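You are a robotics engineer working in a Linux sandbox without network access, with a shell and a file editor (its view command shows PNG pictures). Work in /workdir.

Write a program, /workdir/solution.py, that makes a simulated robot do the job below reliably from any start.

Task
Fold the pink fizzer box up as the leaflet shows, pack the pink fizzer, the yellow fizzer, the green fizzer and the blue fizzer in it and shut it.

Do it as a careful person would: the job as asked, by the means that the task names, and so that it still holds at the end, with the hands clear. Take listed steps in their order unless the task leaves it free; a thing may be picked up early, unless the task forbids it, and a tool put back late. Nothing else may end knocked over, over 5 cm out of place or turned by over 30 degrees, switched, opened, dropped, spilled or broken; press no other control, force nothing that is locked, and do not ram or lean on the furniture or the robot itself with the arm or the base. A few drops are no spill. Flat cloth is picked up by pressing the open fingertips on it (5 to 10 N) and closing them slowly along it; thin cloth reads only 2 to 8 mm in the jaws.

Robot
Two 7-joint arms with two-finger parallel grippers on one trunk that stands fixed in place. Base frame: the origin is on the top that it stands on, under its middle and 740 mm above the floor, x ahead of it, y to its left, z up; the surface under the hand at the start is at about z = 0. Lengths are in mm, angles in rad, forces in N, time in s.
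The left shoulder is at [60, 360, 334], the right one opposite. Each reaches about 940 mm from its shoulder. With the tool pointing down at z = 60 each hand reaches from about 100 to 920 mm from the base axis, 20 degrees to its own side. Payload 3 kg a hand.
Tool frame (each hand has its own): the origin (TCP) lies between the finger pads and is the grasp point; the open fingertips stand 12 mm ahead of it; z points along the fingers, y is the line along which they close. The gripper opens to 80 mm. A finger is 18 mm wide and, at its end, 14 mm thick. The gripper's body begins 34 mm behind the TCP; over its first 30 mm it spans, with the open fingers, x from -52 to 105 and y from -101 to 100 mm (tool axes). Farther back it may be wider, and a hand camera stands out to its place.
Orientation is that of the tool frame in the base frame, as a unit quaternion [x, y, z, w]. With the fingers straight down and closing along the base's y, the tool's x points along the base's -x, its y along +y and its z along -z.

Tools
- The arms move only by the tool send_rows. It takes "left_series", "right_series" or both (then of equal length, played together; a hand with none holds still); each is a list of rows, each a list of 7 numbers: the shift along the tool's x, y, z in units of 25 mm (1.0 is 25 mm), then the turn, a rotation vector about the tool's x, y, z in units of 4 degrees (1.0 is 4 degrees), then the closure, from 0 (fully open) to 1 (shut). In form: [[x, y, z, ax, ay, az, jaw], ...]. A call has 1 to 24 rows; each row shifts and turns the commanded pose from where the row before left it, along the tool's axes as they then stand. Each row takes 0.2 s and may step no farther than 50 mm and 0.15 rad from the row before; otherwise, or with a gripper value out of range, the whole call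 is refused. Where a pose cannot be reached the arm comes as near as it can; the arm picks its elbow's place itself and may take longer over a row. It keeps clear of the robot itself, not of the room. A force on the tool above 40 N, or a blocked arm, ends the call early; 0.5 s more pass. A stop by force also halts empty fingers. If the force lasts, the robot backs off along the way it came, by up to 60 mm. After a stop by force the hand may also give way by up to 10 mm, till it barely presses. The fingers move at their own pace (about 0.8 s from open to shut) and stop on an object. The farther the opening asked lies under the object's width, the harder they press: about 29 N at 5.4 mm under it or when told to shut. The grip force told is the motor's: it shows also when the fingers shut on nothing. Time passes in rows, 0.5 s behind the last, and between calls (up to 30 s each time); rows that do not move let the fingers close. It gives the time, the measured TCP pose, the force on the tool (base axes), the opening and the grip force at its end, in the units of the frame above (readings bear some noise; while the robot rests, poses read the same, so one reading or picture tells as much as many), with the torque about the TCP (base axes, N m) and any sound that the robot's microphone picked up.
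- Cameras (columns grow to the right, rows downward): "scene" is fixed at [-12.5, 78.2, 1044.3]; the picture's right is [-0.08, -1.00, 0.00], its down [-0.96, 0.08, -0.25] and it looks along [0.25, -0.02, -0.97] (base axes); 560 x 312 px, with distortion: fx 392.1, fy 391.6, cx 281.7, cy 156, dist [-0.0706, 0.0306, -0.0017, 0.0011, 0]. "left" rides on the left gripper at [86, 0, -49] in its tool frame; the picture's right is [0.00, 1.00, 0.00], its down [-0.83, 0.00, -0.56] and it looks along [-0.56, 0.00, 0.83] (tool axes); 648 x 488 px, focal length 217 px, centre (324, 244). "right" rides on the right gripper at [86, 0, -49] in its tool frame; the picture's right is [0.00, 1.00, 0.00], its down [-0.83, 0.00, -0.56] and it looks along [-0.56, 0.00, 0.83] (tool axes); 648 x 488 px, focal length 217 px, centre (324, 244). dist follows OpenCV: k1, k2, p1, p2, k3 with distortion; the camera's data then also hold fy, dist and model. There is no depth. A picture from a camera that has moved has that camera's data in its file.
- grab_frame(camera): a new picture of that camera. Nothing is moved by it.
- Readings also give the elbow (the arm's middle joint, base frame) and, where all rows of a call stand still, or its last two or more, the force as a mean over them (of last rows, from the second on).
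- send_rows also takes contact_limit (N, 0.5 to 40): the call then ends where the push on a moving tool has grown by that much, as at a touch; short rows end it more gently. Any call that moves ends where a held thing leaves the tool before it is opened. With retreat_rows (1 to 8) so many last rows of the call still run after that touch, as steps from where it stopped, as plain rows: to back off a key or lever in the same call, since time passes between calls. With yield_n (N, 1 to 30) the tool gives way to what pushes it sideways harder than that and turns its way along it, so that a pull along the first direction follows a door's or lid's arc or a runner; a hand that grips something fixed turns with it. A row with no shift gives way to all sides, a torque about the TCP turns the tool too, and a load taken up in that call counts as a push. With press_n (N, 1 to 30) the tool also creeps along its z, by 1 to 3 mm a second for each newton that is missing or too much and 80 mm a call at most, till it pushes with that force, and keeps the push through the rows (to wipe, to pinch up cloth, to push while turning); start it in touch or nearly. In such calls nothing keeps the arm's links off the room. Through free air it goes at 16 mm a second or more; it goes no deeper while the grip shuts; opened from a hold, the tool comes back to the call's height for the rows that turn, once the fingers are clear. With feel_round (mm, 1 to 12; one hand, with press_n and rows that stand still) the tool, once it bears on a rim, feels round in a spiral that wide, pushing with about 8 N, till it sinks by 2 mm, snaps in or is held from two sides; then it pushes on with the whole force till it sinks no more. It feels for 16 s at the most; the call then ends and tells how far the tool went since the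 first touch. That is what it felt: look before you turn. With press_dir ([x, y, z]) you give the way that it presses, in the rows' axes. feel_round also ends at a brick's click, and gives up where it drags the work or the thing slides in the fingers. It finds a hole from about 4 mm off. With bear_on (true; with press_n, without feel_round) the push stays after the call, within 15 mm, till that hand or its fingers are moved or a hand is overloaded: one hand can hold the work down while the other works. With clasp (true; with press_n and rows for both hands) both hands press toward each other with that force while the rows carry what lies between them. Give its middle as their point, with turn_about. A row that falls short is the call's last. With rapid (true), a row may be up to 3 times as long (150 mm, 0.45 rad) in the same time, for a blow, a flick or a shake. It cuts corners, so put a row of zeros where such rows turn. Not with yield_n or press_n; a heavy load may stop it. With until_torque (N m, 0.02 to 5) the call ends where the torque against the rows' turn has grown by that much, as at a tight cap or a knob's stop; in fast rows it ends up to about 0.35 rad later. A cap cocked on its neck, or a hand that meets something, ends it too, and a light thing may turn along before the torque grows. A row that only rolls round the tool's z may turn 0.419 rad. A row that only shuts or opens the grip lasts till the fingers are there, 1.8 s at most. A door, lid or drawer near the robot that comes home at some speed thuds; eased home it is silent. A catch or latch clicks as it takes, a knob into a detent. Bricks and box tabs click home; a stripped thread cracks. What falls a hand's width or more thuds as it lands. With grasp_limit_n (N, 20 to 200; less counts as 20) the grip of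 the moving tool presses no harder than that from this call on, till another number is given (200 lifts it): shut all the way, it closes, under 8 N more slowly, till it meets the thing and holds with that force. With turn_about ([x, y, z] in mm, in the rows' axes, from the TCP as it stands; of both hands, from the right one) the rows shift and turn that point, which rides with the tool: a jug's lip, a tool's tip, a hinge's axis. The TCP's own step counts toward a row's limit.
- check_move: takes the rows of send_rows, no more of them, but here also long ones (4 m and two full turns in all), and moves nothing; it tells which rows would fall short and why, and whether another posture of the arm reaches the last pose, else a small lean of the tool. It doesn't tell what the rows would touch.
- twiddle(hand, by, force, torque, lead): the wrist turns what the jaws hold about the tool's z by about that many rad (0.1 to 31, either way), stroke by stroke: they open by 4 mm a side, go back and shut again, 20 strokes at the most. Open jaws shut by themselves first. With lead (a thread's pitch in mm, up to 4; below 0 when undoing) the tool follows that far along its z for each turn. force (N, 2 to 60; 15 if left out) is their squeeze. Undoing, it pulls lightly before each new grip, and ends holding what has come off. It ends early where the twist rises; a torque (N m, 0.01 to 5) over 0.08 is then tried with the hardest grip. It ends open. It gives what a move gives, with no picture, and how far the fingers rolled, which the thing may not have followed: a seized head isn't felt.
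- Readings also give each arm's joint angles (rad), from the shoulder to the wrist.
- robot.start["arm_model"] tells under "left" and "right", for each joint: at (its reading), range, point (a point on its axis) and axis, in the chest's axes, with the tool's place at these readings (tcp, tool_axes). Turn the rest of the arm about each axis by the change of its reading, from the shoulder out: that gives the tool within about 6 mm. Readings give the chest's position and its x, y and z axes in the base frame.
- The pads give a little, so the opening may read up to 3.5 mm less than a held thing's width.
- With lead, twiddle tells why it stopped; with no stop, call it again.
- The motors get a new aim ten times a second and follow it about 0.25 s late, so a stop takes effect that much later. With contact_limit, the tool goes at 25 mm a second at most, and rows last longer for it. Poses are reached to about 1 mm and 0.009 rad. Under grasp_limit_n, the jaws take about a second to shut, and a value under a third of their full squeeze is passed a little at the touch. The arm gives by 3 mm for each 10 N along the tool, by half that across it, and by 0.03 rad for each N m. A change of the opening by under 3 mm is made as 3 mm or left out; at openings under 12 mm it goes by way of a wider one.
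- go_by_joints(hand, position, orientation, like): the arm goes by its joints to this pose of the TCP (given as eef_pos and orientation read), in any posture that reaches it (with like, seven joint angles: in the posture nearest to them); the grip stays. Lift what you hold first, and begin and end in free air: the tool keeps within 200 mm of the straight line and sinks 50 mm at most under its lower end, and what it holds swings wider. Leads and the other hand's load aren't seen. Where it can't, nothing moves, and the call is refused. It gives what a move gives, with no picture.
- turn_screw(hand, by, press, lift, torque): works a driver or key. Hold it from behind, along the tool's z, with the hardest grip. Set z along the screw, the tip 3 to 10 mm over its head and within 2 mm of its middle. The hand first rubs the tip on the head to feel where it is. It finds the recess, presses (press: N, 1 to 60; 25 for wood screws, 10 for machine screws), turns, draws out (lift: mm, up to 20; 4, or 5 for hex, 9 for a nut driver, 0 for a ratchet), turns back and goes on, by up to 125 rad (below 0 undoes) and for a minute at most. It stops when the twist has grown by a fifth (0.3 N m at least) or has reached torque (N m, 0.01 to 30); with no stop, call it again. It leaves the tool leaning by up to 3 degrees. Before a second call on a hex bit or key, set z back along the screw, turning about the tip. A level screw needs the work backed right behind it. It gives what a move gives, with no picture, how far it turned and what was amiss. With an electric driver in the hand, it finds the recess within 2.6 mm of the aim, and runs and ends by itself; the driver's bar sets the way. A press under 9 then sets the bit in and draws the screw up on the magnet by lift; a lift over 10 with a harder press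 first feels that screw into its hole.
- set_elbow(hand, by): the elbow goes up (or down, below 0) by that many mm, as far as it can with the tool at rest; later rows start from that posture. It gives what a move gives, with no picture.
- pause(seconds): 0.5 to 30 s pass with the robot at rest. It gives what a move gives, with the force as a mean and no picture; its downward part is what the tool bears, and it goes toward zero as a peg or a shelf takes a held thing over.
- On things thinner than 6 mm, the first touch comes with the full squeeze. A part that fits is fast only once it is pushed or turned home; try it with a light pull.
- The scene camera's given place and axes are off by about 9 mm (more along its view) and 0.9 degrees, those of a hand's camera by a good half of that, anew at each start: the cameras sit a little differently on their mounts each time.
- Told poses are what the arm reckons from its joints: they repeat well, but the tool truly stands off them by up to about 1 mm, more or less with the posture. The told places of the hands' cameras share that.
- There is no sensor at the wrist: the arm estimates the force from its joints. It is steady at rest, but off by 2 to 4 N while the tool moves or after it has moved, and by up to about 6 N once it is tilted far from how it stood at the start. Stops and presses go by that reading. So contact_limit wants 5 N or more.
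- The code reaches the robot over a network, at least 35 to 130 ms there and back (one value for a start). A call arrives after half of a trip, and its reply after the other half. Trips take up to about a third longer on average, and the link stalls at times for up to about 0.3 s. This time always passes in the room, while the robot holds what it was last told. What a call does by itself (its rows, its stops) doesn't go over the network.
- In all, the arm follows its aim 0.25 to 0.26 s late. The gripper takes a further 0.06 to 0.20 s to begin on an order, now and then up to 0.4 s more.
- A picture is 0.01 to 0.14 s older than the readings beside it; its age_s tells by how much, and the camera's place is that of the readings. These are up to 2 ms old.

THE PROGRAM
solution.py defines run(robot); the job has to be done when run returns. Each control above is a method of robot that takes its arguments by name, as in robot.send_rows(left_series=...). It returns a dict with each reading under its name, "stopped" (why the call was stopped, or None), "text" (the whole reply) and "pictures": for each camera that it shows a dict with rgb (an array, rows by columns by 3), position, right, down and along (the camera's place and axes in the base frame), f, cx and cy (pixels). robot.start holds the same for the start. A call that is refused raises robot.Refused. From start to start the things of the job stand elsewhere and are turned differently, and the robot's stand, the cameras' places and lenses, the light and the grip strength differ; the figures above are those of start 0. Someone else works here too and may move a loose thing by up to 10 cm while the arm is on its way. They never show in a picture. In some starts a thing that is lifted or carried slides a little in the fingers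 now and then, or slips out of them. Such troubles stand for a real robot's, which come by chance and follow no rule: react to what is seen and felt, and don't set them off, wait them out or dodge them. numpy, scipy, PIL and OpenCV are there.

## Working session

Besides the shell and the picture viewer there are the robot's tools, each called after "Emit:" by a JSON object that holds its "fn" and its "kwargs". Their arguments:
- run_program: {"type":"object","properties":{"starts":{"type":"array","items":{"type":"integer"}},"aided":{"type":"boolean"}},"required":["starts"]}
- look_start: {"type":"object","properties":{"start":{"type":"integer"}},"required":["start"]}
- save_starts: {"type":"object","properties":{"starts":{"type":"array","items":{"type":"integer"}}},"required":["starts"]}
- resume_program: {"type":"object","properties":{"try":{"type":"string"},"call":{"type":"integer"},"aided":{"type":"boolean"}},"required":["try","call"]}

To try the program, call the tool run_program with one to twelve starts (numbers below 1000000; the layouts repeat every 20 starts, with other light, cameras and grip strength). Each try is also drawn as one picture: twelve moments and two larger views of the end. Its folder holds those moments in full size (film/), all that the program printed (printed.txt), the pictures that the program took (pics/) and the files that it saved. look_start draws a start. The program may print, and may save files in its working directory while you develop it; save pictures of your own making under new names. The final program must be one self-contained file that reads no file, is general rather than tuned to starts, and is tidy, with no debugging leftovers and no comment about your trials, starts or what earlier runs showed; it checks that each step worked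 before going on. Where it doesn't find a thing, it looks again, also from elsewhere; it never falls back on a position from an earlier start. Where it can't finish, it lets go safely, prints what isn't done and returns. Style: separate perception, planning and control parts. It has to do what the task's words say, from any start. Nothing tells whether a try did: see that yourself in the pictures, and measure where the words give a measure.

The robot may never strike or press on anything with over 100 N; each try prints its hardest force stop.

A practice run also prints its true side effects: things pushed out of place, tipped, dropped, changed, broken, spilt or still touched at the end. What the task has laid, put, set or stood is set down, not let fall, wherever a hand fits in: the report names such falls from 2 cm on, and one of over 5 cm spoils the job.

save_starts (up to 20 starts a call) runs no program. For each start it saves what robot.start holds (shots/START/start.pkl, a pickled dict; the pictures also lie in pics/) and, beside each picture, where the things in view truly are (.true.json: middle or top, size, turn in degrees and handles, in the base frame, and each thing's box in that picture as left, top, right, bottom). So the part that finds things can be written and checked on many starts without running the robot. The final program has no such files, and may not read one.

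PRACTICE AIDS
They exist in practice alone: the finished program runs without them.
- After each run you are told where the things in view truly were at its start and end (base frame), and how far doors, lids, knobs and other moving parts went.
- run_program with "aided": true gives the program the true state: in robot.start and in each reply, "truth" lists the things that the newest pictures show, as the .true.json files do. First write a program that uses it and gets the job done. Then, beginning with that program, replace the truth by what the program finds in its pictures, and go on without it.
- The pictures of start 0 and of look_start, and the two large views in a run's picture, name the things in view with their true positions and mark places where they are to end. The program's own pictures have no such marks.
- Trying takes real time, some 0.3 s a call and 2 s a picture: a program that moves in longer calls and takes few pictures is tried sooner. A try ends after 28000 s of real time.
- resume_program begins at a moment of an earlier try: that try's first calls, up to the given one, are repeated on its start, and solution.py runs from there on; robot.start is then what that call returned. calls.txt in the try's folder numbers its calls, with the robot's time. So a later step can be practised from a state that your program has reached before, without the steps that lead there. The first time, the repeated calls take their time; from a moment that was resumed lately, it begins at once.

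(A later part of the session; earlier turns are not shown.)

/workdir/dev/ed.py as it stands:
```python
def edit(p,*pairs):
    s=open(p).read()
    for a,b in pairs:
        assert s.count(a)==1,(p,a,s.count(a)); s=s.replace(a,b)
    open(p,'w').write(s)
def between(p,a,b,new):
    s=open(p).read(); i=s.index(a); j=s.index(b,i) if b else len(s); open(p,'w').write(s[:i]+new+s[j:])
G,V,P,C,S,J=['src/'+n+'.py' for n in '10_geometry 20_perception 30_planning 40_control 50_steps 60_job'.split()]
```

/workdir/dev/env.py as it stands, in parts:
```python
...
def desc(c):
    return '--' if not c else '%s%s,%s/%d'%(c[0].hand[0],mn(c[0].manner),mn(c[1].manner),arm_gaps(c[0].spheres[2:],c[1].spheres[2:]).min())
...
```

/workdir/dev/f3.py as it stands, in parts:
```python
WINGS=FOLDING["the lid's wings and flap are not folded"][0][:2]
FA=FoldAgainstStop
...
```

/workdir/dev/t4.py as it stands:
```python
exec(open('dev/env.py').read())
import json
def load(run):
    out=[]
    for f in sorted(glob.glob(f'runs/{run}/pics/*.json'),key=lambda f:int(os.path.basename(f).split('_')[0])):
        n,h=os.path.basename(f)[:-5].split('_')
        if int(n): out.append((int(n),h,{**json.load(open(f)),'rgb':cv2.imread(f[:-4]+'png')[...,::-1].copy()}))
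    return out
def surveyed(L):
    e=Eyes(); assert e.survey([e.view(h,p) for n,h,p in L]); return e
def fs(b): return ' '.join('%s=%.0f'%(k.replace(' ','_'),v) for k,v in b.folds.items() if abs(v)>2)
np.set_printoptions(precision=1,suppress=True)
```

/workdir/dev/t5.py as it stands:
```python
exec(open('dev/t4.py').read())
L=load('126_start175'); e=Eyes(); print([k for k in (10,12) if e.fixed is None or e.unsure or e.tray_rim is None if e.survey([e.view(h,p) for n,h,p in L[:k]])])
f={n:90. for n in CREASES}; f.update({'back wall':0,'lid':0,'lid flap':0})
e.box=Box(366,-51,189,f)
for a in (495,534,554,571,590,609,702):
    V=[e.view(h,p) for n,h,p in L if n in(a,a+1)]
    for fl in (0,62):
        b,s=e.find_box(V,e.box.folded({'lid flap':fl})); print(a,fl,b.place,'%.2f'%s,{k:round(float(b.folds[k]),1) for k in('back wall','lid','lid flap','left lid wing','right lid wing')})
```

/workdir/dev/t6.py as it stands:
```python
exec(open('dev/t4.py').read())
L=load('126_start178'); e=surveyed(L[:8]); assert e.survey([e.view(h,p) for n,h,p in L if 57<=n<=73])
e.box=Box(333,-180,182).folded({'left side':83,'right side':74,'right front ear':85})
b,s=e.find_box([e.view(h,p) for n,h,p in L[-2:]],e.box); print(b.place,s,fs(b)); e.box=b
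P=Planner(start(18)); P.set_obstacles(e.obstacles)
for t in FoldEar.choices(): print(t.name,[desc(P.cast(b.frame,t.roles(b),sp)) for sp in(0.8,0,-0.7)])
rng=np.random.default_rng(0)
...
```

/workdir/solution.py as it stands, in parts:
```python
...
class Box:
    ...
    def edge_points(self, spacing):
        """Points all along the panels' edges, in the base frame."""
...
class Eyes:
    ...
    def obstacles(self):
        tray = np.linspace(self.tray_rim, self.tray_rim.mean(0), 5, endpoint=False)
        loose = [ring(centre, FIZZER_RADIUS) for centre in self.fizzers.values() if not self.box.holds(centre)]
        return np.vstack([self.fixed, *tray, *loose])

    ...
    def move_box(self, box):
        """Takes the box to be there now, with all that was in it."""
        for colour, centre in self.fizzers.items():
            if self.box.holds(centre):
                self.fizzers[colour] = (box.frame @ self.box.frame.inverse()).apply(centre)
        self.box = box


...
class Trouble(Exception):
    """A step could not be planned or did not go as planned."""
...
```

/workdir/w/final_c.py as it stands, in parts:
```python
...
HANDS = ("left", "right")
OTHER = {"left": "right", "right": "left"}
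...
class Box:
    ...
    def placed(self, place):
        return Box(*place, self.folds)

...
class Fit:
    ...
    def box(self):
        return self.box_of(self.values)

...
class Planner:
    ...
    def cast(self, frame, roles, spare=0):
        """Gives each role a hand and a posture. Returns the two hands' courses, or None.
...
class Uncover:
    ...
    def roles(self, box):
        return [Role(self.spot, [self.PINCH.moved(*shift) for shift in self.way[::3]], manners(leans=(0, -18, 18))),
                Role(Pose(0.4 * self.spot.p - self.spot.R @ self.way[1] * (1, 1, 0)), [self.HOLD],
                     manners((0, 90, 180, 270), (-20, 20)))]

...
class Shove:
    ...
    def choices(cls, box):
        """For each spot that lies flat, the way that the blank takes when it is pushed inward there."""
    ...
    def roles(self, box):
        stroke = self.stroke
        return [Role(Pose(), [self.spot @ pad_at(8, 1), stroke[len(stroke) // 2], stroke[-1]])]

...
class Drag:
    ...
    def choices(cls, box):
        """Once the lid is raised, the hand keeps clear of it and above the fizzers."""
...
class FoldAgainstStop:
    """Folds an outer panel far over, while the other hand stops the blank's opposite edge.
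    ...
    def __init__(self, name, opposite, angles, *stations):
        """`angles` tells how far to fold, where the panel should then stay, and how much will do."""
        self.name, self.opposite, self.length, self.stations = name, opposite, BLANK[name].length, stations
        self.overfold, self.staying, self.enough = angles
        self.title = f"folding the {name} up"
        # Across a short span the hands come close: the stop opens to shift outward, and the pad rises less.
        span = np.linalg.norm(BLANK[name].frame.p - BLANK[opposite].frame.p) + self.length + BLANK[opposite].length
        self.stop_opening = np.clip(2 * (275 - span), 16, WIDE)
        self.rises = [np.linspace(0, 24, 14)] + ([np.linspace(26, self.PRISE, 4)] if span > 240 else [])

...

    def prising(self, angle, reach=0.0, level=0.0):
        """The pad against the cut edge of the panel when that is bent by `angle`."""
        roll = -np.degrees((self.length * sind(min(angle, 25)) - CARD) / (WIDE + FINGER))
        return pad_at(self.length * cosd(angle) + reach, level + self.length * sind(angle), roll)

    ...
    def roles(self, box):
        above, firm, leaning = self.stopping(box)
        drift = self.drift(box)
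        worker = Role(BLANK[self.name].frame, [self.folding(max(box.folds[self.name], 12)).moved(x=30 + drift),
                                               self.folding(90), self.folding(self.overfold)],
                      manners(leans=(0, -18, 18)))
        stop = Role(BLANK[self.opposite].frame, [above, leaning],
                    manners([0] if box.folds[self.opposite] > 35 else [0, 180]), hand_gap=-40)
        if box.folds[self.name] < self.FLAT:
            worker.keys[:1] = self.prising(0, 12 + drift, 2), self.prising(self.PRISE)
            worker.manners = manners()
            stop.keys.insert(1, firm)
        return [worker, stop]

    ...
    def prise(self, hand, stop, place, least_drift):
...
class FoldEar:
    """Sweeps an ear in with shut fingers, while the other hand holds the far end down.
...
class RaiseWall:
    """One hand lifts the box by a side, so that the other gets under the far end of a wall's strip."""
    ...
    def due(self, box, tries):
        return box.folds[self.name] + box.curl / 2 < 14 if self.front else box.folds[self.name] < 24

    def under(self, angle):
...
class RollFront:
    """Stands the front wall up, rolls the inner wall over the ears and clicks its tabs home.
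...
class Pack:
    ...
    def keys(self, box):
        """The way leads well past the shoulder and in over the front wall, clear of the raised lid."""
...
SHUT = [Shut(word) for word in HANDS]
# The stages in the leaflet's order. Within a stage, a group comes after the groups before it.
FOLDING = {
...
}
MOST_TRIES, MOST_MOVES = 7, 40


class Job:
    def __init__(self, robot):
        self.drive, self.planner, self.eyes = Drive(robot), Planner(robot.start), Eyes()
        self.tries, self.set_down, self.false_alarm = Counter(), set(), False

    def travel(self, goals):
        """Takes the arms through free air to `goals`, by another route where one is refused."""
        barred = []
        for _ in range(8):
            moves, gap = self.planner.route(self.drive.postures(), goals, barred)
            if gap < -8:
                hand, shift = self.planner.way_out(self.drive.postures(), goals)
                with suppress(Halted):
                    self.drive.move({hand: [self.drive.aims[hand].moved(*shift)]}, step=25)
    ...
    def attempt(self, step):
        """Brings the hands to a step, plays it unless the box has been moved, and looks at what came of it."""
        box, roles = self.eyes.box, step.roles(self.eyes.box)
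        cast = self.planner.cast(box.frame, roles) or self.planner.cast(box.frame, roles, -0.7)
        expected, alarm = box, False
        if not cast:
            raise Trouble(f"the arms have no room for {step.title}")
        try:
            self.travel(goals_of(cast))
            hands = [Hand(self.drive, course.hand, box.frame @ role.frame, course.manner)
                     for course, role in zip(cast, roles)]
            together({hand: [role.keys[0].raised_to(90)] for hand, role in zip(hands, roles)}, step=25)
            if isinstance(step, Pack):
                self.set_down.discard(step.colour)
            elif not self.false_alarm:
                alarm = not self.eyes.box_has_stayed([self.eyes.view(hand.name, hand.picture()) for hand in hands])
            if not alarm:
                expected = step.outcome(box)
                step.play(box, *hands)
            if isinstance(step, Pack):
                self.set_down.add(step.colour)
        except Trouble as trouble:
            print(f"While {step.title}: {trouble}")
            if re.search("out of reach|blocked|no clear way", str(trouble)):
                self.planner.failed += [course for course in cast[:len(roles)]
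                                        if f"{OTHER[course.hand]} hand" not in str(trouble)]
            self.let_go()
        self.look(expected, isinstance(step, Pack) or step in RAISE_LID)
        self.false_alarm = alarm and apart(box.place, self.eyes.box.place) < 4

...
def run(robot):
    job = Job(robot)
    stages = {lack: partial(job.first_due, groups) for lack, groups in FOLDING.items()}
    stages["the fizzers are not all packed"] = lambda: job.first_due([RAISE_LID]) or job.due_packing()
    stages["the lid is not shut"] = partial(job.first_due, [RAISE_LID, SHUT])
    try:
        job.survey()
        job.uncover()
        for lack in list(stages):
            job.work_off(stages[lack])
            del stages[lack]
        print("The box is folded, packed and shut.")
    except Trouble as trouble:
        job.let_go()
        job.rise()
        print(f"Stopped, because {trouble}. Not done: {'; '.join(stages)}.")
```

```bash
cd /workdir; ls runs/126_start175/pics | grep png | head -34 | tr '\n' ' '; echo; cat >> dev/t6.py <<'P'
rng=np.random.default_rng(0)
for i in range(14):
    c=b.placed(b.place+rng.normal(size=3)*(2,2,.7))
    print(c.place,[[desc(P.cast(c.frame,t.roles(c),sp)) for sp in(0.8,0,-0.7)] for t in FoldEar.choices() if t.name=='right back ear'])
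P
sed -i 's/e=surveyed(L\[:8\])/e=Eyes(); print([k for k in (10,12) if e.fixed is None or e.unsure or e.tray_rim is None if e.survey([e.view(h,p) for n,h,p in L[:k]])])/' dev/t5.py
python3 dev/t5.py > w/1.txt 2>&1 & python3 dev/t6.py > w/2.txt 2>&1; wait; cat w/1.txt; tail -14 w/2.txt
```

```text
000_left.png 000_right.png 000_scene.png 005_left.png 006_right.png 009_left.png 010_right.png 015_left.png 016_right.png 020_left.png 021_right.png 025_left.png 026_right.png 031_right.png 043_left.png 044_right.png 049_left.png 060_left.png 061_right.png 066_left.png 077_left.png 078_right.png 083_right.png 094_left.png 095_right.png 100_left.png 110_left.png 111_right.png 116_right.png 124_left.png 125_right.png 130_right.png 141_left.png 142_right.png 
[10]
495 0 [365.4 -12.  173.2] 0.99 {'back wall': 0.0, 'lid': 0.0, 'lid flap': 0.0, 'left lid wing': 25.8, 'right lid wing': 0.0}
495 62 [365.4 -12.  173.2] 0.99 {'back wall': 0.0, 'lid': 0.0, 'lid flap': 0.0, 'left lid wing': 24.7, 'right lid wing': -0.2}
534 0 [375.1 -11.4 171.9] 0.99 {'back wall': 0.0, 'lid': 0.0, 'lid flap': 3.5, 'left lid wing': 21.5, 'right lid wing': 93.9}
534 62 [375.  -11.5 171.9] 0.99 {'back wall': 0.0, 'lid': 0.0, 'lid flap': 2.8, 'left lid wing': 20.9, 'right lid wing': 94.1}
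554 0 [373.5 -11.7 172. ] 0.99 {'back wall': 0.0, 'lid': 0.0, 'lid flap': 0.0, 'left lid wing': 92.5, 'right lid wing': 94.0}
554 62 [373.5 -11.7 172.1] 0.99 {'back wall': 0.0, 'lid': 0.0, 'lid flap': 0.0, 'left lid wing': 92.5, 'right lid wing': 93.9}
571 0 [366.5 -62.1 189.1] 0.98 {'back wall': 0.0, 'lid': 0.0, 'lid flap': 4.0, 'left lid wing': 93.0, 'right lid wing': 93.8}
571 62 [366.5 -62.2 189.1] 0.99 {'back wall': -1.0, 'lid': 0.0, 'lid flap': 4.6, 'left lid wing': 92.8, 'right lid wing': 93.7}
590 0 [366.6 -60.3 189. ] 0.98 {'back wall': -0.7, 'lid': 0.0, 'lid flap': 5.0, 'left lid wing': 92.8, 'right lid wing': 93.2}
590 62 [366.4 -60.4 188.9] 0.99 {'back wall': -1.1, 'lid': 0.0, 'lid flap': 4.0, 'left lid wing': 90.0, 'right lid wing': 93.6}
609 0 [366.5 -58.8 188.8] 0.98 {'back wall': -0.8, 'lid': 0.0, 'lid flap': 5.7, 'left lid wing': 92.7, 'right lid wing': 93.3}
609 62 [366.4 -58.7 188.9] 0.98 {'back wall': -0.7, 'lid': 0.0, 'lid flap': 7.2, 'left lid wing': 92.7, 'right lid wing': 93.2}
702 0 [365.7 -51.1 188.6] 0.98 {'back wall': 0.0, 'lid': 0.0, 'lid flap': 2.6, 'left lid wing': 93.5, 'right lid wing': 93.2}
702 62 [365.3 -51.1 188.8] 0.98 {'back wall': 0.0, 'lid': 0.0, 'lid flap': 0.0, 'left lid wing': 92.7, 'right lid wing': 92.8}
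[ 331.9 -181.2  182.3] [['lc,d-/17', '--', '--'], ['--', '--', '--']]
[ 331.9 -182.   182.1] [['lc,d-/17', '--', '--'], ['--', '--', '--']]
[ 334.3 -179.   181.4] [['lc,d-/17', 'lc,d-/17', 'lc,d-/17'], ['--', '--', '--']]
[ 329.1 -182.2  181.9] [['--', '--', '--'], ['--', '--', '--']]
[ 327.  -181.4  181. ] [['--', '--', 'lc,c-/10'], ['--', '--', '--']]
[ 330.2 -182.   181.7] [['--', '--', '--'], ['--', '--', '--']]
[ 332.5 -178.9  181.8] [['--', 'lc,d-/17', 'lc,d-/17'], ['--', '--', '--']]
[ 334.4 -182.3  182.1] [['lc,d-/17', 'lc,d-/17', 'lc,d-/17'], ['--', '--', '--']]
[ 333.5 -180.7  181.4] [['--', 'lc,d-/17', 'lc,d-/17'], ['--', '--', '--']]
[ 329.8 -181.9  182. ] [['lc,d-/17', '--', '--'], ['--', '--', '--']]
[ 329.7 -181.4  181.8] [['--', '--', '--'], ['--', '--', '--']]
[ 332.8 -180.5  182.1] [['lc,d-/17', 'lc,d-/17', 'lc,d-/17'], ['--', '--', '--']]
[ 330.4 -181.2  182.4] [['lc,d-/17', '--', '--'], ['--', '--', '--']]
[ 334.7 -183.5  182.9] [['lc,d-/17', 'lc,d-/17', 'lc,d-/17'], ['--', '--', '--']]
```

```bash
cd /workdir; sed -n 30,195p src/50_steps.py | grep -v "# DEV"
```

```text
def set_down(hand, pose):
    """Comes to a pose at the table from outside the blank, without scraping."""
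    over = pose.moved(z=3)
    hand.go(over.moved(x=10, z=1), over, over, pose, step=3)


def pinch_at(y, pitch=0.0, width=0.0):
    """Both pads on an upright wall."""
    return tool_at((0, y, 16), 90, pitch, 0, width)


def take_wall(hand, pinch):
    """Comes down astride a leaning wall and pinches it upright."""
    astride = pinch.moved(x=6).opened(54)
    hand.grip(astride.width)
    hand.go(astride.raised_to(75), astride, step=20)
    hand.go(pinch.opened(16), pinch.opened(16))
    hand.grip(0)
    if not 0.5 < hand.pose.width < 6:
        raise Trouble("the wall is not in the fingers")


def leave_wall(hand):
    hand.grip(24)
    hand.go(hand.aim.moved(x=6).opened(54), hand.aim.moved(x=6, z=4).opened(54), step=4)


@dataclass(eq=False)
class Uncover:
    """Takes cloth off the blank, while the other hand holds the blank down.

    Cloth may be hooked over the card. So it is first drawn along the edge, past the nearer corner.
    """

    spot: Pose      # on the cloth just beside the blank, with x square to the blank's edge
    again: bool     # then it is laid back no farther, so that it stays near its place
    title = "taking the cloth off the blank"
    PINCH, HOLD = tool_at((0, 0, 0), width=70), tool_at((0, 0, CARD), width=WIDE)

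    @classmethod
    def needed(cls, box, clutter, again):
        """The step, if enough of the clutter's points lie on the blank's edge."""
        cloth = box.frame.inverse().apply(clutter[clutter[:, 2] < 70]) * (1, 1, 0)
        on_edge = cKDTree(Box(0, 0, 0).edge_points(3)).query(cloth)[0] < 4
        if on_edge.sum() < (3 if again else 15):
            return None
        snag = cloth[on_edge].mean(0)
        x, y, _ = cloth[np.linalg.norm(cloth - snag, axis=1) < 110].mean(0) - snag
        return cls(on_table(*snag[:2], 90 * round(np.degrees(np.arctan2(y, x)) / 90)) @ Pose((28, 0, 0)), again)

    @property
    def way(self):
        end = (16, -8) if self.again else (40, -25)
        way = [(0, 0, 5), (-10, 35, 5), (-35, 65, 5), (-52, 140, 5), (10, 90, 30), (*end, 30), (*end, 12)]
        return np.multiply(way, (1, -np.sign(self.spot.inverse().apply(BLANK_MIDDLE)[1]), 1))

    def outcome(self, box):
        return box

    def roles(self, box):
        return [Role(self.spot, [self.PINCH.moved(*shift) for shift in self.way[::3]], manners(leans=(0, -18, 18))),
                Role(Pose(0.4 * self.spot.p - self.spot.R @ self.way[1] * (1, 1, 0)), [self.HOLD],
                     manners((0, 90, 180, 270), (-20, 20)))]

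    def play(self, box, picker, holder):
        picker.go(self.PINCH.moved(z=40), step=20)
        picker.touch(self.PINCH, 8)
        holder.press(self.HOLD, 24)
        picker.go(*[picker.aim.opened(width) for width in range(60, -1, -10)])
        picker.grip(0)
        picker.go(*[picker.aim.moved(*shift) for shift in self.way], step=5, contact_limit=18)
        picker.grip(60)


@dataclass(eq=False)
class Shove:
    """Slides the flat blank along a way, with one pad against a spot of its edge."""

    spot: Pose
    way: np.ndarray
    title = "shoving the blank to where the arms have room"
    SPOTS = ([(125, y, 0) for y in (-55, -15, 20, 54)] + [(123, 88, 0), (123, -92, 0)]
             + [(112, 178, 0), (112, 220, 0), (97, 243, 70), (0, 290, 90), (45, 290, 90),
                (0, -167, -90), (45, -170, -90), (99, -128, -90)])

    @classmethod
    def choices(cls, box):
        """For each spot that lies flat, the way that the blank takes when it is pushed inward there."""
        centre, gyration, stride = BLANK_MIDDLE, 145.0, 12.0
        shoves, edges = [], cKDTree(box.placed((0, 0, 0)).edge_points(2))
        for x, y, azimuth in cls.SPOTS + [(-x, y, 180 - a) for x, y, a in cls.SPOTS if x]:
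            spot = on_table(x, y, azimuth)
            inward = -heading(azimuth)
            lever = np.cross(spot.p - centre, inward)[2]
            advance = stride / (1 + (lever / gyration) ** 2)
            spin = np.degrees(advance * lever / gyration**2)
            middle, way = centre, []
            for yaw in spin * np.arange(1, 23):
                middle = middle + turn(UP, yaw - spin / 2) @ inward * advance
                way.append([*(middle - turn(UP, yaw) @ centre)[:2], yaw])
            if edges.query(spot.p)[0] < 4.5:
                shoves.append(cls(spot, np.array(way)))
        return shoves

    def outcome(self, box):
        return box.slid(self.way[-1])

    @property
    def stroke(self):
        return [on_table(*place) @ self.spot @ pad_at(0, 1.0) for place in self.way]

    def roles(self, box):
        stroke = self.stroke
        return [Role(Pose(), [self.spot @ pad_at(8, 1), stroke[len(stroke) // 2], stroke[-1]])]

    def play(self, box, hand):
        hand.go(self.spot @ pad_at(8, 14), step=25)
        hand.go(self.spot @ pad_at(6, 1.0), step=3)
        hand.skim(self.stroke, step=7)
        hand.go(self.stroke[-1] @ Pose((0, 5, -2)))


@dataclass(eq=False)
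class Drag:
    """Slides the box along a way by one of its raised sides."""

    side: str
    spot: Pose
    way: np.ndarray
    title = "dragging the box to where the arms have room"

    @classmethod
    def choices(cls, box):
        """Once the lid is raised, the hand keeps clear of it and above the fizzers."""
        if box.lid_slope > 110:
            return []
        offsets, z = ((-20,), 9) if box.folds["back wall"] > 20 else ((25, -25), 0)
        spots = [(f"{word} side", pinch_at(-y * side).moved(z=z)) for y in offsets for word, side in OWN_SIDE.items()]
        shifts = np.array([shift for shift in itertools.product(range(-2, 3), repeat=3)
                           if np.gcd.reduce(shift) == 1])
        shifts = shifts / np.linalg.norm(shifts, axis=1)[:, None] * (18, 18, 6)
        return [cls(side, spot, np.outer(np.arange(1, 17), shift))
                for side, spot in spots if box.folds[side] > 50 for shift in shifts]

    def outcome(self, box):
        return box.slid(self.way[-1])

    @property
    def stroke(self):
        frame = BLANK[self.side].frame
        return [frame.inverse() @ on_table(*place) @ frame @ self.spot for place in self.way]

    def roles(self, box):
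        stroke = self.stroke
        return [Role(BLANK[self.side].frame, [self.spot, stroke[len(stroke) // 2], stroke[-1]])]

    def play(self, box, hand):
        take_wall(hand, self.spot)
        hand.go(*[pose.moved(z=2) for pose in self.stroke], self.stroke[-1])
        hand.frame = hand.frame @ self.stroke[-1] @ self.spot.inverse()
        leave_wall(hand)
```

```bash
cd /workdir; sed -n '400,$p' src/50_steps.py | grep -v "# DEV"
```

```text
                     [self.under(0).moved(x=self.run_up), self.under(self.end / 2), self.under(self.end)]),
                Role(BLANK[self.side].frame, [self.pinch])]

    def play(self, box, worker, holder):
        arc = [self.under(angle) for angle in np.linspace(np.degrees(34 / self.strip), self.end, 14)]
        take_wall(holder, self.pinch)
        if not self.get_under(worker, holder, arc[0]):
            raise Trouble("the box has slid in the fingers")
        worker.go(*arc)
        if not self.front:
            worker.drive.wait(SETTING_TIME)
        worker.go(*[pose.moved(x=10) for pose in arc[::-1]])
        leave_wall(holder)

    def get_under(self, worker, holder, bearing):
        """Lifts the box and sets it down with the strip on a finger. Tells whether that worked.

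        If the box slides in the fingers, the finger meets the lid's end instead and would buckle the lid.
        """
        ready, resting = self.under(0).moved(x=self.run_up), View(holder.name, holder.picture())
        together({holder: [self.pinch.moved(z=self.LIFT)], worker: [ready.moved(z=12)]}, step=12)
        worker.go(ready, self.under(0), step=5)
        high_enough = self.front or not has_slid(resting, View(holder.name, holder.picture()))
        try:
            together({holder: [self.pinch], worker: [bearing if high_enough else ready]}, step=4, contact_limit=18)
        except Halted:
            return False
        return high_enough


class RollFront:
    """Stands the front wall up, rolls the inner wall over the ears and clicks its tabs home.

    The other hand keeps one side upright, or else the ears would stand too high.
    """

    title = "rolling the front wall over"
    stations = [(342, -205, 174)]

    def __init__(self, word):
        self.side, self.sign = f"{word} side", 1 if word == "right" else -1

    def outcome(self, box):
        return box.folded({name: 90 for name in CREASES if "side" in name or "front" in name}
                          | {"wall top": 86, "inner wall": 94})

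    def due(self, box, tries):
        folds = box.folds
        return folds["front wall"] < 80 or folds["wall top"] + folds["inner wall"] < 160

    @staticmethod
    def pushing(wall, curl):
        """A finger's back on the inner wall, which curls further once the front wall is upright."""
        wall, slope = min(wall, 90), wall + curl
        x, z, _ = 43 * heading(wall) + 49.5 * heading(slope) - 13 * heading(max(slope, 75))
        return back_at(x, max(14, z + CARD / 2), 20, np.interp(wall, (45, 85), (0, 44)))

    @staticmethod
    def tucking(dip):
        """The outer pad on the front wall, the inner one on the inner wall."""
        radius, roll = np.interp(dip, (0, 30), (30, 37)), np.interp(dip, (0, 45), (15, 0))
        x = -7 - radius * cosd(dip) - CARD / 2 * sind(dip)
        width = (2 - x) / cosd(roll)
        return tool_at((x, 0, max(16, 44.5 - radius * sind(dip))), 90, 0, roll, width,
                       (0, -width / 2, TIP))

    PINCH, RIDGE = pinch_at(0).moved(x=-3.5), tool_at((-6, 0, HEIGHT), 90, width=0)
    ROCKING = [tool_at((-3.5 + 0.26 * roll, 0, 16 + 0.3 * roll), 90, 0, roll, 0) for roll in (3, 6, 9, 12, 12)]

    def roles(self, box):
        start = self.pushing(min(box.folds["front wall"], 80), box.curl)
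        return [Role(BLANK["front wall"].frame @ Pose((0, -52 * self.sign, 0)),
                     [start.moved(x=16), self.tucking(15), self.tucking(45), self.PINCH],
                     manners(leans=(0, 12)) + manners([90 + 90 * self.sign], [-12])),
                Role(BLANK[self.side].frame, [pinch_at(45 * self.sign, 8 * self.sign)])]

    def play(self, box, worker, holder):
        wall, curl = min(box.folds["front wall"], 80), box.curl
        take_wall(holder, self.roles(box)[1].keys[0])
        if curl < 95:
            start = self.pushing(wall, curl)
            worker.go(start.moved(x=16, z=10), start.moved(x=12), step=12)
            worker.go(*[self.pushing(angle, 1.2 * curl) for angle in np.linspace(wall, 180 - 1.2 * curl, 36)])
        else:
            worker.go(self.tucking(0).moved(x=8 + 43 * cosd(wall), z=2), self.tucking(0), step=5)
        worker.drive.heard = ""
        for dip in range(15, 91, 15):
            with suppress(Halted):
                worker.go(self.tucking(dip - 7), self.tucking(dip), step=3, despite=["left the tool"])
        for _ in range(3):
            self.latch(worker)
            if "click" in worker.drive.heard:
                break
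        leave_wall(holder)
        worker.grip(30)
        if "click" not in worker.drive.heard:
            worker.go(self.tucking(30).moved(x=25), step=5)
            raise Trouble("the tabs did not click home")
        worker.go(self.RIDGE.moved(z=14).opened(30))
        worker.grip(0)
        worker.press(self.RIDGE, 20)

    def latch(self, hand):
        """Rocking outward eases the tabs along the floor to their slots; then the pads rub them down."""
        for _ in range(3):
            with suppress(Halted):
                hand.go(self.PINCH, self.PINCH, despite=["left the tool"])
                if hand.pose.width < 10:
                    break
                hand.go(*self.ROCKING, despite=["left the tool"])
        hand.grip(6.5)
        for _ in range(5):
            if "click" not in hand.drive.heard and hand.force[2] < 26:
                hand.go(hand.aim.moved(z=-3), step=1)
        hand.go(hand.pose.opened(6.5))


class Pack:
    """Takes a fizzer by its rim and sets it down in the box.

    The hand leans where it doesn't reach the fizzer otherwise; the box's floor levels it again.
    """

    SLOTS = np.array([(30, 28), (-30, 28), (30, -22), (-30, -22)])
    stations = [(320, -90, 192)]
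    CARRY = 80.0

    def __init__(self, eyes, colour, grasp, slot):
        self.eyes, self.colour, self.grasp, self.slot = eyes, colour, grasp, slot
        self.title = f"packing the {colour} fizzer"

    @classmethod
    def misplaced(cls, eyes):
        """The fizzers that lie in the box, but in the way of the lid or of those still to come."""
        places = {colour: eyes.box.frame.inverse().apply(centre)[:2]
                  for colour, centre in eyes.fizzers.items() if eyes.box.holds(centre)}
        return [colour for colour, place in places.items() if abs(place[0]) > 49 or not -39 < place[1] < 46
                or len(places) < len(COLOURS) and (abs(place - cls.SLOTS.mean(0)) < (17, 15)).any()]

    @classmethod
    def choices(cls, eyes, planner, colour, spare=0):
        """In the box the fingers stand diagonally, between the other fizzers."""
        box, others = eyes.box, [centre for name, centre in eyes.fizzers.items() if name != colour]
        walls = [point * (1, 1, part) for point in box.edge_points(6) if point[2] < 50 for part in (0.3, 0.6, 1)]
        around = np.vstack([walls, box.edge_points(6)] + [ring(centre + 6 * UP, FIZZER_RADIUS) for centre in others])
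        slots = np.vstack([cls.SLOTS + outward * np.sign(cls.SLOTS) for outward in (0, 4, 8, 12)])
        x, y = slots[np.minimum(cKDTree(box.frame.inverse().apply(others)[:, :2]).query(slots)[0], 47).argmax()]
        return [cls(eyes, colour, grasp, tool_at((x, y, CARD + 5), slant * np.sign(x) - 90, width=0))
                for grasp in plan_grasps(planner, eyes.fizzers[colour], around, eyes.tray_rim, spare)
                for slant in (-38, 38)[:1 + (y < 0)]]

    def outcome(self, box):
        return box

    def keys(self, box):
        """The way leads well past the shoulder and in over the front wall, clear of the raised lid."""
        place, lifted = box.frame @ self.slot, self.grasp.raised_to(self.CARRY).opened(0)
        x, y, _ = box.frame.inverse().apply(lifted.p)
        ahead = lifted.moved(*box.frame.R[:, 1] * -max(y, 0) * (abs(x) > 80))
        ahead = ahead.moved(x=max(0, 310 - ahead.p[0]) * (abs(ahead.p[1]) > 380))
        over = place.raised_to(self.CARRY)
        return [self.grasp, lifted, ahead, ahead.toward(over, 0.4), over, place]

    def roles(self, box):
        return [Role(box.frame.inverse(), [key.raised_to(60) for key in self.keys(box)], manners([0]))]

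    def play(self, box, hand):
        _, *carry, place = self.keys(box)
        origin = self.pick(hand)
        try:
            hand.go(*carry, step=20)
            hand.go(place.moved(z=24), step=12)
            if hand.touch(place.moved(z=-9)) > 16:
                hand.touch(place, 12)
            if hand.pose.p[2] > place.p[2] + 12 or not self.in_fingers(hand):
                raise Trouble(f"the {self.colour} fizzer did not get to the box's floor")
        except Trouble:
            if self.in_fingers(hand):
                with suppress(Halted):
                    hand.go(hand.aim.raised_to(self.CARRY), *carry[1::-1], origin.moved(z=24), step=20)
                hand.touch(hand.aim.moved(z=TIP - hand.aim.p[2]))
                self.release(hand)
            raise
        self.release(hand)

    @staticmethod
    def in_fingers(hand):
        return abs(hand.pose.width - 2 * FIZZER_RADIUS) < 10

    def pick(self, hand):
        """Looks again from close by, and grips the fizzer. Returns where."""
        self.eyes.unsure.add(self.colour)
        self.eyes.sight([self.eyes.view(hand.name, hand.picture())], self.colour)
        shift = (self.eyes.fizzers[self.colour] - self.grasp.p)[:2]
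        if self.colour in self.eyes.unsure or np.linalg.norm(shift) > 12:
            raise Trouble(f"the {self.colour} fizzer is no longer where it was")
        self.eyes.unsure.add(self.colour)
        grasp = self.grasp.moved(*shift)
        hand.go(grasp.moved(z=28), step=20)
        if hand.touch(grasp, 12) > 7:
            raise Trouble(f"the fingers did not get down beside the {self.colour} fizzer")
        hand.go(grasp.raised_to(hand.pose.p[2] + 0.5))
        hand.grip(0)
        if not self.in_fingers(hand):
            hand.grip(grasp.width)
            raise Trouble(f"the {self.colour} fizzer is not in the fingers")
        return hand.aim

    def release(self, hand):
        self.eyes.fizzers[self.colour] = hand.pose.p
        hand.go(hand.pose.opened(0))
        hand.grip(51)
        hand.go(hand.aim.raised_to(self.CARRY), step=10)


class Shut:
    """One hand brings the lid over from behind; the other holds the box, then tucks the flap in.

    It is the flap, springing against the inner wall, that keeps the lid shut.
    """

    title = "shutting the lid"
    stations = [(310, -90, 195)]

    def __init__(self, word):
        self.sign = 1 if word == "right" else -1

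    def outcome(self, box):
        return box.folded({"back wall": 87, "lid": 93, "lid flap": 86, "left lid wing": 93, "right lid wing": 93})

    def due(self, box, tries):
        return box.lid_slope < 174

    @staticmethod
    def pushing(slope):
        """A finger's back on the outside of the lid."""
        wall, radius = min(slope - 8, 90), np.interp(slope, (50, 95, 140), (130, 104, 96))
        return back_at(43 * cosd(wall) + radius * cosd(slope) + CARD / 2 * sind(slope),
                       43 * sind(wall) + radius * sind(slope) + CARD / 2 * (1 - cosd(slope)), 30)

    @staticmethod
    def cupping(gape, squeeze=0.0):
        """One pad behind the back wall, the other finger on the lid."""
        return pad_at(CARD / 2 - squeeze, 36, gape + 6.5)

    def guiding(self, x, z):
        return finger_at(x, 52 * self.sign, z, 32)

    def roles(self, box):
        slope = min(box.lid_slope, 140)
        return [Role(BLANK["back wall"].frame @ Pose((0, -52 * self.sign, 0)),
                     [self.pushing(slope - 8).moved(x=25), self.pushing(110), self.cupping(24),
                      self.cupping(0)]),
                Role(BLANK["front wall"].frame, [self.guiding(-16, 56), self.guiding(30, 105), self.guiding(10, 34)],
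                     manners([0]), hand_gap=-60)]

    def play(self, box, closer, guide):
        slope = min(box.lid_slope, 140)
        guide.press(self.guiding(-16, 56), 16)
        closer.go(*[self.pushing(angle) for angle in np.arange(slope - 8, 141, 4)], step=20)
        guide.go(*[self.guiding(-16, 62)] * 2, self.guiding(38, 64), self.guiding(38, 108), step=14)
        closer.go(self.pushing(146), self.cupping(32, -14), self.cupping(24, -9), self.cupping(22), step=6)
        together({guide: [self.guiding(6, 100), self.guiding(-2, 78), self.guiding(-14, 69)],
                  closer: [self.cupping(22), self.cupping(22), self.cupping(21, 3)]}, step=6)
        together({guide: [self.guiding(-15, 62)], closer: [self.cupping(17, 4)]}, step=2)
        together({guide: [self.guiding(-14, 58)], closer: [self.cupping(11, 4)]}, step=1.5)
        together({guide: [self.guiding(10, 60)], closer: [self.cupping(10)]}, step=4)
        guide.go(self.guiding(10, 34), self.guiding(1.5, 34), step=8)
        for gape in (5, 0, -4):
            closer.go(self.cupping(gape, 3), step=1.5)
        closer.drive.wait(SETTING_TIME)
        together({guide: [self.guiding(20, 40)], closer: [self.cupping(4, -8).moved(z=15)]}, step=3)
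```

```bash
cd /workdir; python3 - <<'P'
exec(open('dev/ed.py').read())
edit(S,
("""        self.title = f"folding the {name} up"
""","""        self.title, self.just_prised = f"folding the {name} up", False
"""),
("""    def prising(self, angle, reach=0.0, level=0.0):
""","""    def lies_flat(self, box):
        \"\"\"The cameras tell small angles poorly, so these count only where prising has just made them.\"\"\"
        return box.folds[self.name] < (self.FLAT if self.just_prised else self.STARTED + 4)

    def prising(self, angle, reach=0.0, level=0.0):
"""),
("""        if box.folds[self.name] < self.FLAT:
            worker.keys[:1]""","""        if self.lies_flat(box):
            worker.keys[:1]"""),
("""        if box.folds[self.name] < self.FLAT:
            self.prise(""","""        self.just_prised = self.lies_flat(box)
        if self.just_prised:
            self.prise("""),
("""        return box.folds[self.name] + box.curl / 2 < 14 if self.front else box.folds[self.name] < 24
""","""        return box.folds[self.name] + self.front * box.curl / 2 < (14 if self.front and tries else 24)
"""))
edit(J,
("""        cast = self.planner.cast(box.frame, roles) or self.planner.cast(box.frame, roles, -0.7)
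""","""        cast = next(filter(None, (self.planner.cast(box.frame, roles, spare) for spare in (0, 0.8, -0.7))), None)
"""))
P
grep -n "def curl" -A4 src/10_geometry.py; sed -n '/^def plan_move/,$p' src/30_planning.py | head -3; sed -n 1,17p src/30_planning.py | cut -c1-140
```

```text
324:    def curl(self):
325-        """How far the strip beyond the front wall is bent on the whole."""
326-        return self.folds["wall top"] + 0.86 * self.folds["inner wall"]
327-
328-    @property
def plan_move(planner, box, steps, kinds):
    """One of the steps, or else a slide of the box that makes room for them; with less to spare if need be."""
    for spare, margin, patience in ((0.8, 22, 40), (0.8, 10, 40), (0, 10, 200), (-0.7, -10, 300)):
# ======================================================================================
# Planning: which hand does what and in which posture, and where the box should lie
# ======================================================================================

TRAVEL_HEIGHT = 250.0
WATCH = {"left": tool_at((350, 130, TRAVEL_HEIGHT), 90, -15),
         "right": tool_at((400, -220, TRAVEL_HEIGHT), -90, -15)}
SURVEY = [{hand: tool_at((x, y * side - 20, 340), camera * side, -18) for hand, side in OWN_SIDE.items()}
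          for x, y, camera in ((400, 230, 180), (380, 190, 90), (410, 200, 10))]
ASIDE = {hand: tool_at((330, 330 * side, 400), 90 * side) for hand, side in OWN_SIDE.items()}
AWAY = {hand: tool_at((340, 640 * side, 400), 90 * side) for hand, side in OWN_SIDE.items()}

# Until the table has been seen, its far part counts as taken up to the leaflet's height.
UNSEEN = [(x, y, z) for y in range(-700, 800, 25) for x in range(500, 701, 25)
          for z in np.arange(LEAFLET[2], 600 if x == 700 else 270, 25)]
```

```bash
cd /workdir; python3 - <<'P'
exec(open('dev/ed.py').read())
s=open(J).read()
a=s.index("# The stages in the leaflet's order."); b=s.index("MOST_TRIES, MOST_MOVES")
s=s[:a]+s[b:]
s=s.replace('''MOST_TRIES, MOST_MOVES = 7, 40
''','''MOST_TRIES, MOST_MOVES = 7, 40


def folding_stages():
    """The stages in the leaflet's order. Within a stage, a group of steps comes after the groups before it."""
    sides = [FoldAgainstStop(f"{word} side", f"{OTHER[word]} side", (148, 81, 72), (320, -188, 176), (320, -180, 2))
             for word in HANDS]
    wings = [FoldAgainstStop(f"{word} lid wing", f"{OTHER[word]} lid wing", (161, 88, 87), (322, 0, 175))
             for word in HANDS]
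    flap = FoldAgainstStop("lid flap", "front wall", (96, 62, 40), (345, -60, 190))
    return {"the sides are not folded up": [sides],
            "the ears are not turned in": [FoldEar.choices()],
            "the front wall is not latched": [[RaiseWall("front wall", word) for word in HANDS],
                                              [RollFront(word) for word in HANDS]],
            "the lid's wings and flap are not folded": [wings + [flap]]}
''').replace("FOLDING.items()","folding_stages().items()")
open(J,'w').write(s)
P
grep -ln FOLDING dev/*; cat dev/dry.py; tail -5 w/dry15.log | cut -c1-150
```

```text
dev/dry.py
dev/f3.py
dev/maps.py
dev/sidemap.py
dev/wx
from env import *
import io,env
from multiprocessing import Pool
INFL=float(sys.argv[2]) if len(sys.argv)>2 else 0
def one(s):
    env.LOG=open("w/dry%d.log"%s,"w"); P,b=world(s); te=eyes_of(s); rng=np.random.default_rng(s+int(os.environ.get('SEED',0)))
    e=Eyes(); e.box,e.fizzers,e.tray_rim=b,te.fizzers,te.tray_rim; O=true_obstacles({k:v for k,v in layout(s).items() if 'leaflet' in k}|{'fizzer tray':{'centre':layout(s)['fizzer tray']['centre']}})
    e.fixed=np.vstack([O+INFL*np.array(d) for d in[(-1,0,0),(0,1,0),(0,-1,0),(0,0,.5)]]); P.set_obstacles(e.obstacles)
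    job=Job.__new__(Job); job.planner,job.eyes,job.tries,job.set_down=P,e,Counter(),set(); out=[]; T=time.time()
    def attempt(step):
        b=e.box; n=8 if isinstance(step,FoldAgainstStop) else 1
        if hasattr(step,'way'): out.append('s' if isinstance(step,Shove) else 'd'); n=.08*apart(step.way[-1],(0,0,0)) if isinstance(step,Shove) else 1
        else:
            at='(%d,%d,%d)'%(b.x,b.y,b.yaw%360) if not out or len(out[-1])==1 else ''
            out.append(at*VERB+SH.get(getattr(step,'name',''),type(step).__name__[:2])+'!'*(not P.suits(b,step,.8))+' ')
        b=step.outcome(b); e.move_box(b.placed(b.place+rng.normal(0,n,3)/(1,1,3)))
        if isinstance(step,Pack): e.fizzers[step.colour]=e.box.frame.apply(step.slot.p-8*UP); job.set_down.add(step.colour); P.set_obstacles(e.obstacles)
    job.attempt=attempt
    try:
        for g in FOLDING.values(): job.work_off(partial(job.first_due,g))
        job.work_off(lambda:job.first_due([RAISE_LID]) or job.due_packing()); job.work_off(partial(job.first_due,[SHUT]))
    except Trouble as t: pickle.dump((e.box.place,e.box.folds,P.obstacles.data),open('w/fail%d.pkl'%s,'wb')); out.append('FAIL at %s: %s'%(e.box.place,str(t)[:20]))
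    return '%2d %3.0fs n%d '%(s,time.time()-T,sum(len(o)==1 for o in out))+''.join(out)
VERB=int(os.environ.get('V',0))
with Pool(2) as p:
    for r in p.imap_unordered(one,eval(sys.argv[1])): print(r,flush=True)
   slide 56 6 to [ 326.1 -100.5 -161.8] in 1 tested 31 1 level 0 10
   slide 22 8 to [ 397.5    5.1 -195.8] in 1 tested 131 1 level 0 10
   slide 90 2 to [ 353.3   18.1 -187.1] in 1 tested 37 1 level 0.8 22
   slide 2 8 to [ 466.1   58.7 -222.9] in 1 tested 180 1 level 0 10
   slide 81 10 to [ 329.4    8.5 -178.7] in 1 tested 5 1 level 0.8 22
```

```bash
cd /workdir; python3 - <<'P'
s=open('dev/dry.py').read()
s=s.replace("FOLDING.values()","folding_stages().values()")
s=s.replace("""        b=e.box; n=8""","""        b=e.box; R=step.roles(b)
        if not any(P.cast(b.frame,R,sp) for sp in(0,.8,-.7)): raise Trouble('NOCAST '+step.title)
        if rng.random()<float(os.environ.get('PM',0)):
            for _ in range(20):
                a=rng.uniform(0,6.28); c=b.placed(b.place+(*(rng.uniform(40,100)*np.array([np.cos(a),np.sin(a)])),rng.normal(0,10)))
                E=c.edge_points(10)
                if P.obstacles.query(E)[0].min()>12 and E[:,0].min()>0 and E[:,0].max()<620: e.move_box(c); out.append('PERSON '); return
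        n=8""")
open('dev/dry.py','w').write(s)
P
sed -i 's/FOLDING\[/folding_stages()[/' dev/wx
sh dev/fin | head -3; cp solution.py w/final_d.py; cp -r src src_127
(for sd in 100 200 300; do SEED=$sd PM=0.06 nice python3 dev/dry.py 'range(20)' 8; done > w/dryall.txt 2>&1 &)
```

```text
2247 lines; longest 118 []
unused ['run']
 local 1468 roles {'box'}
```

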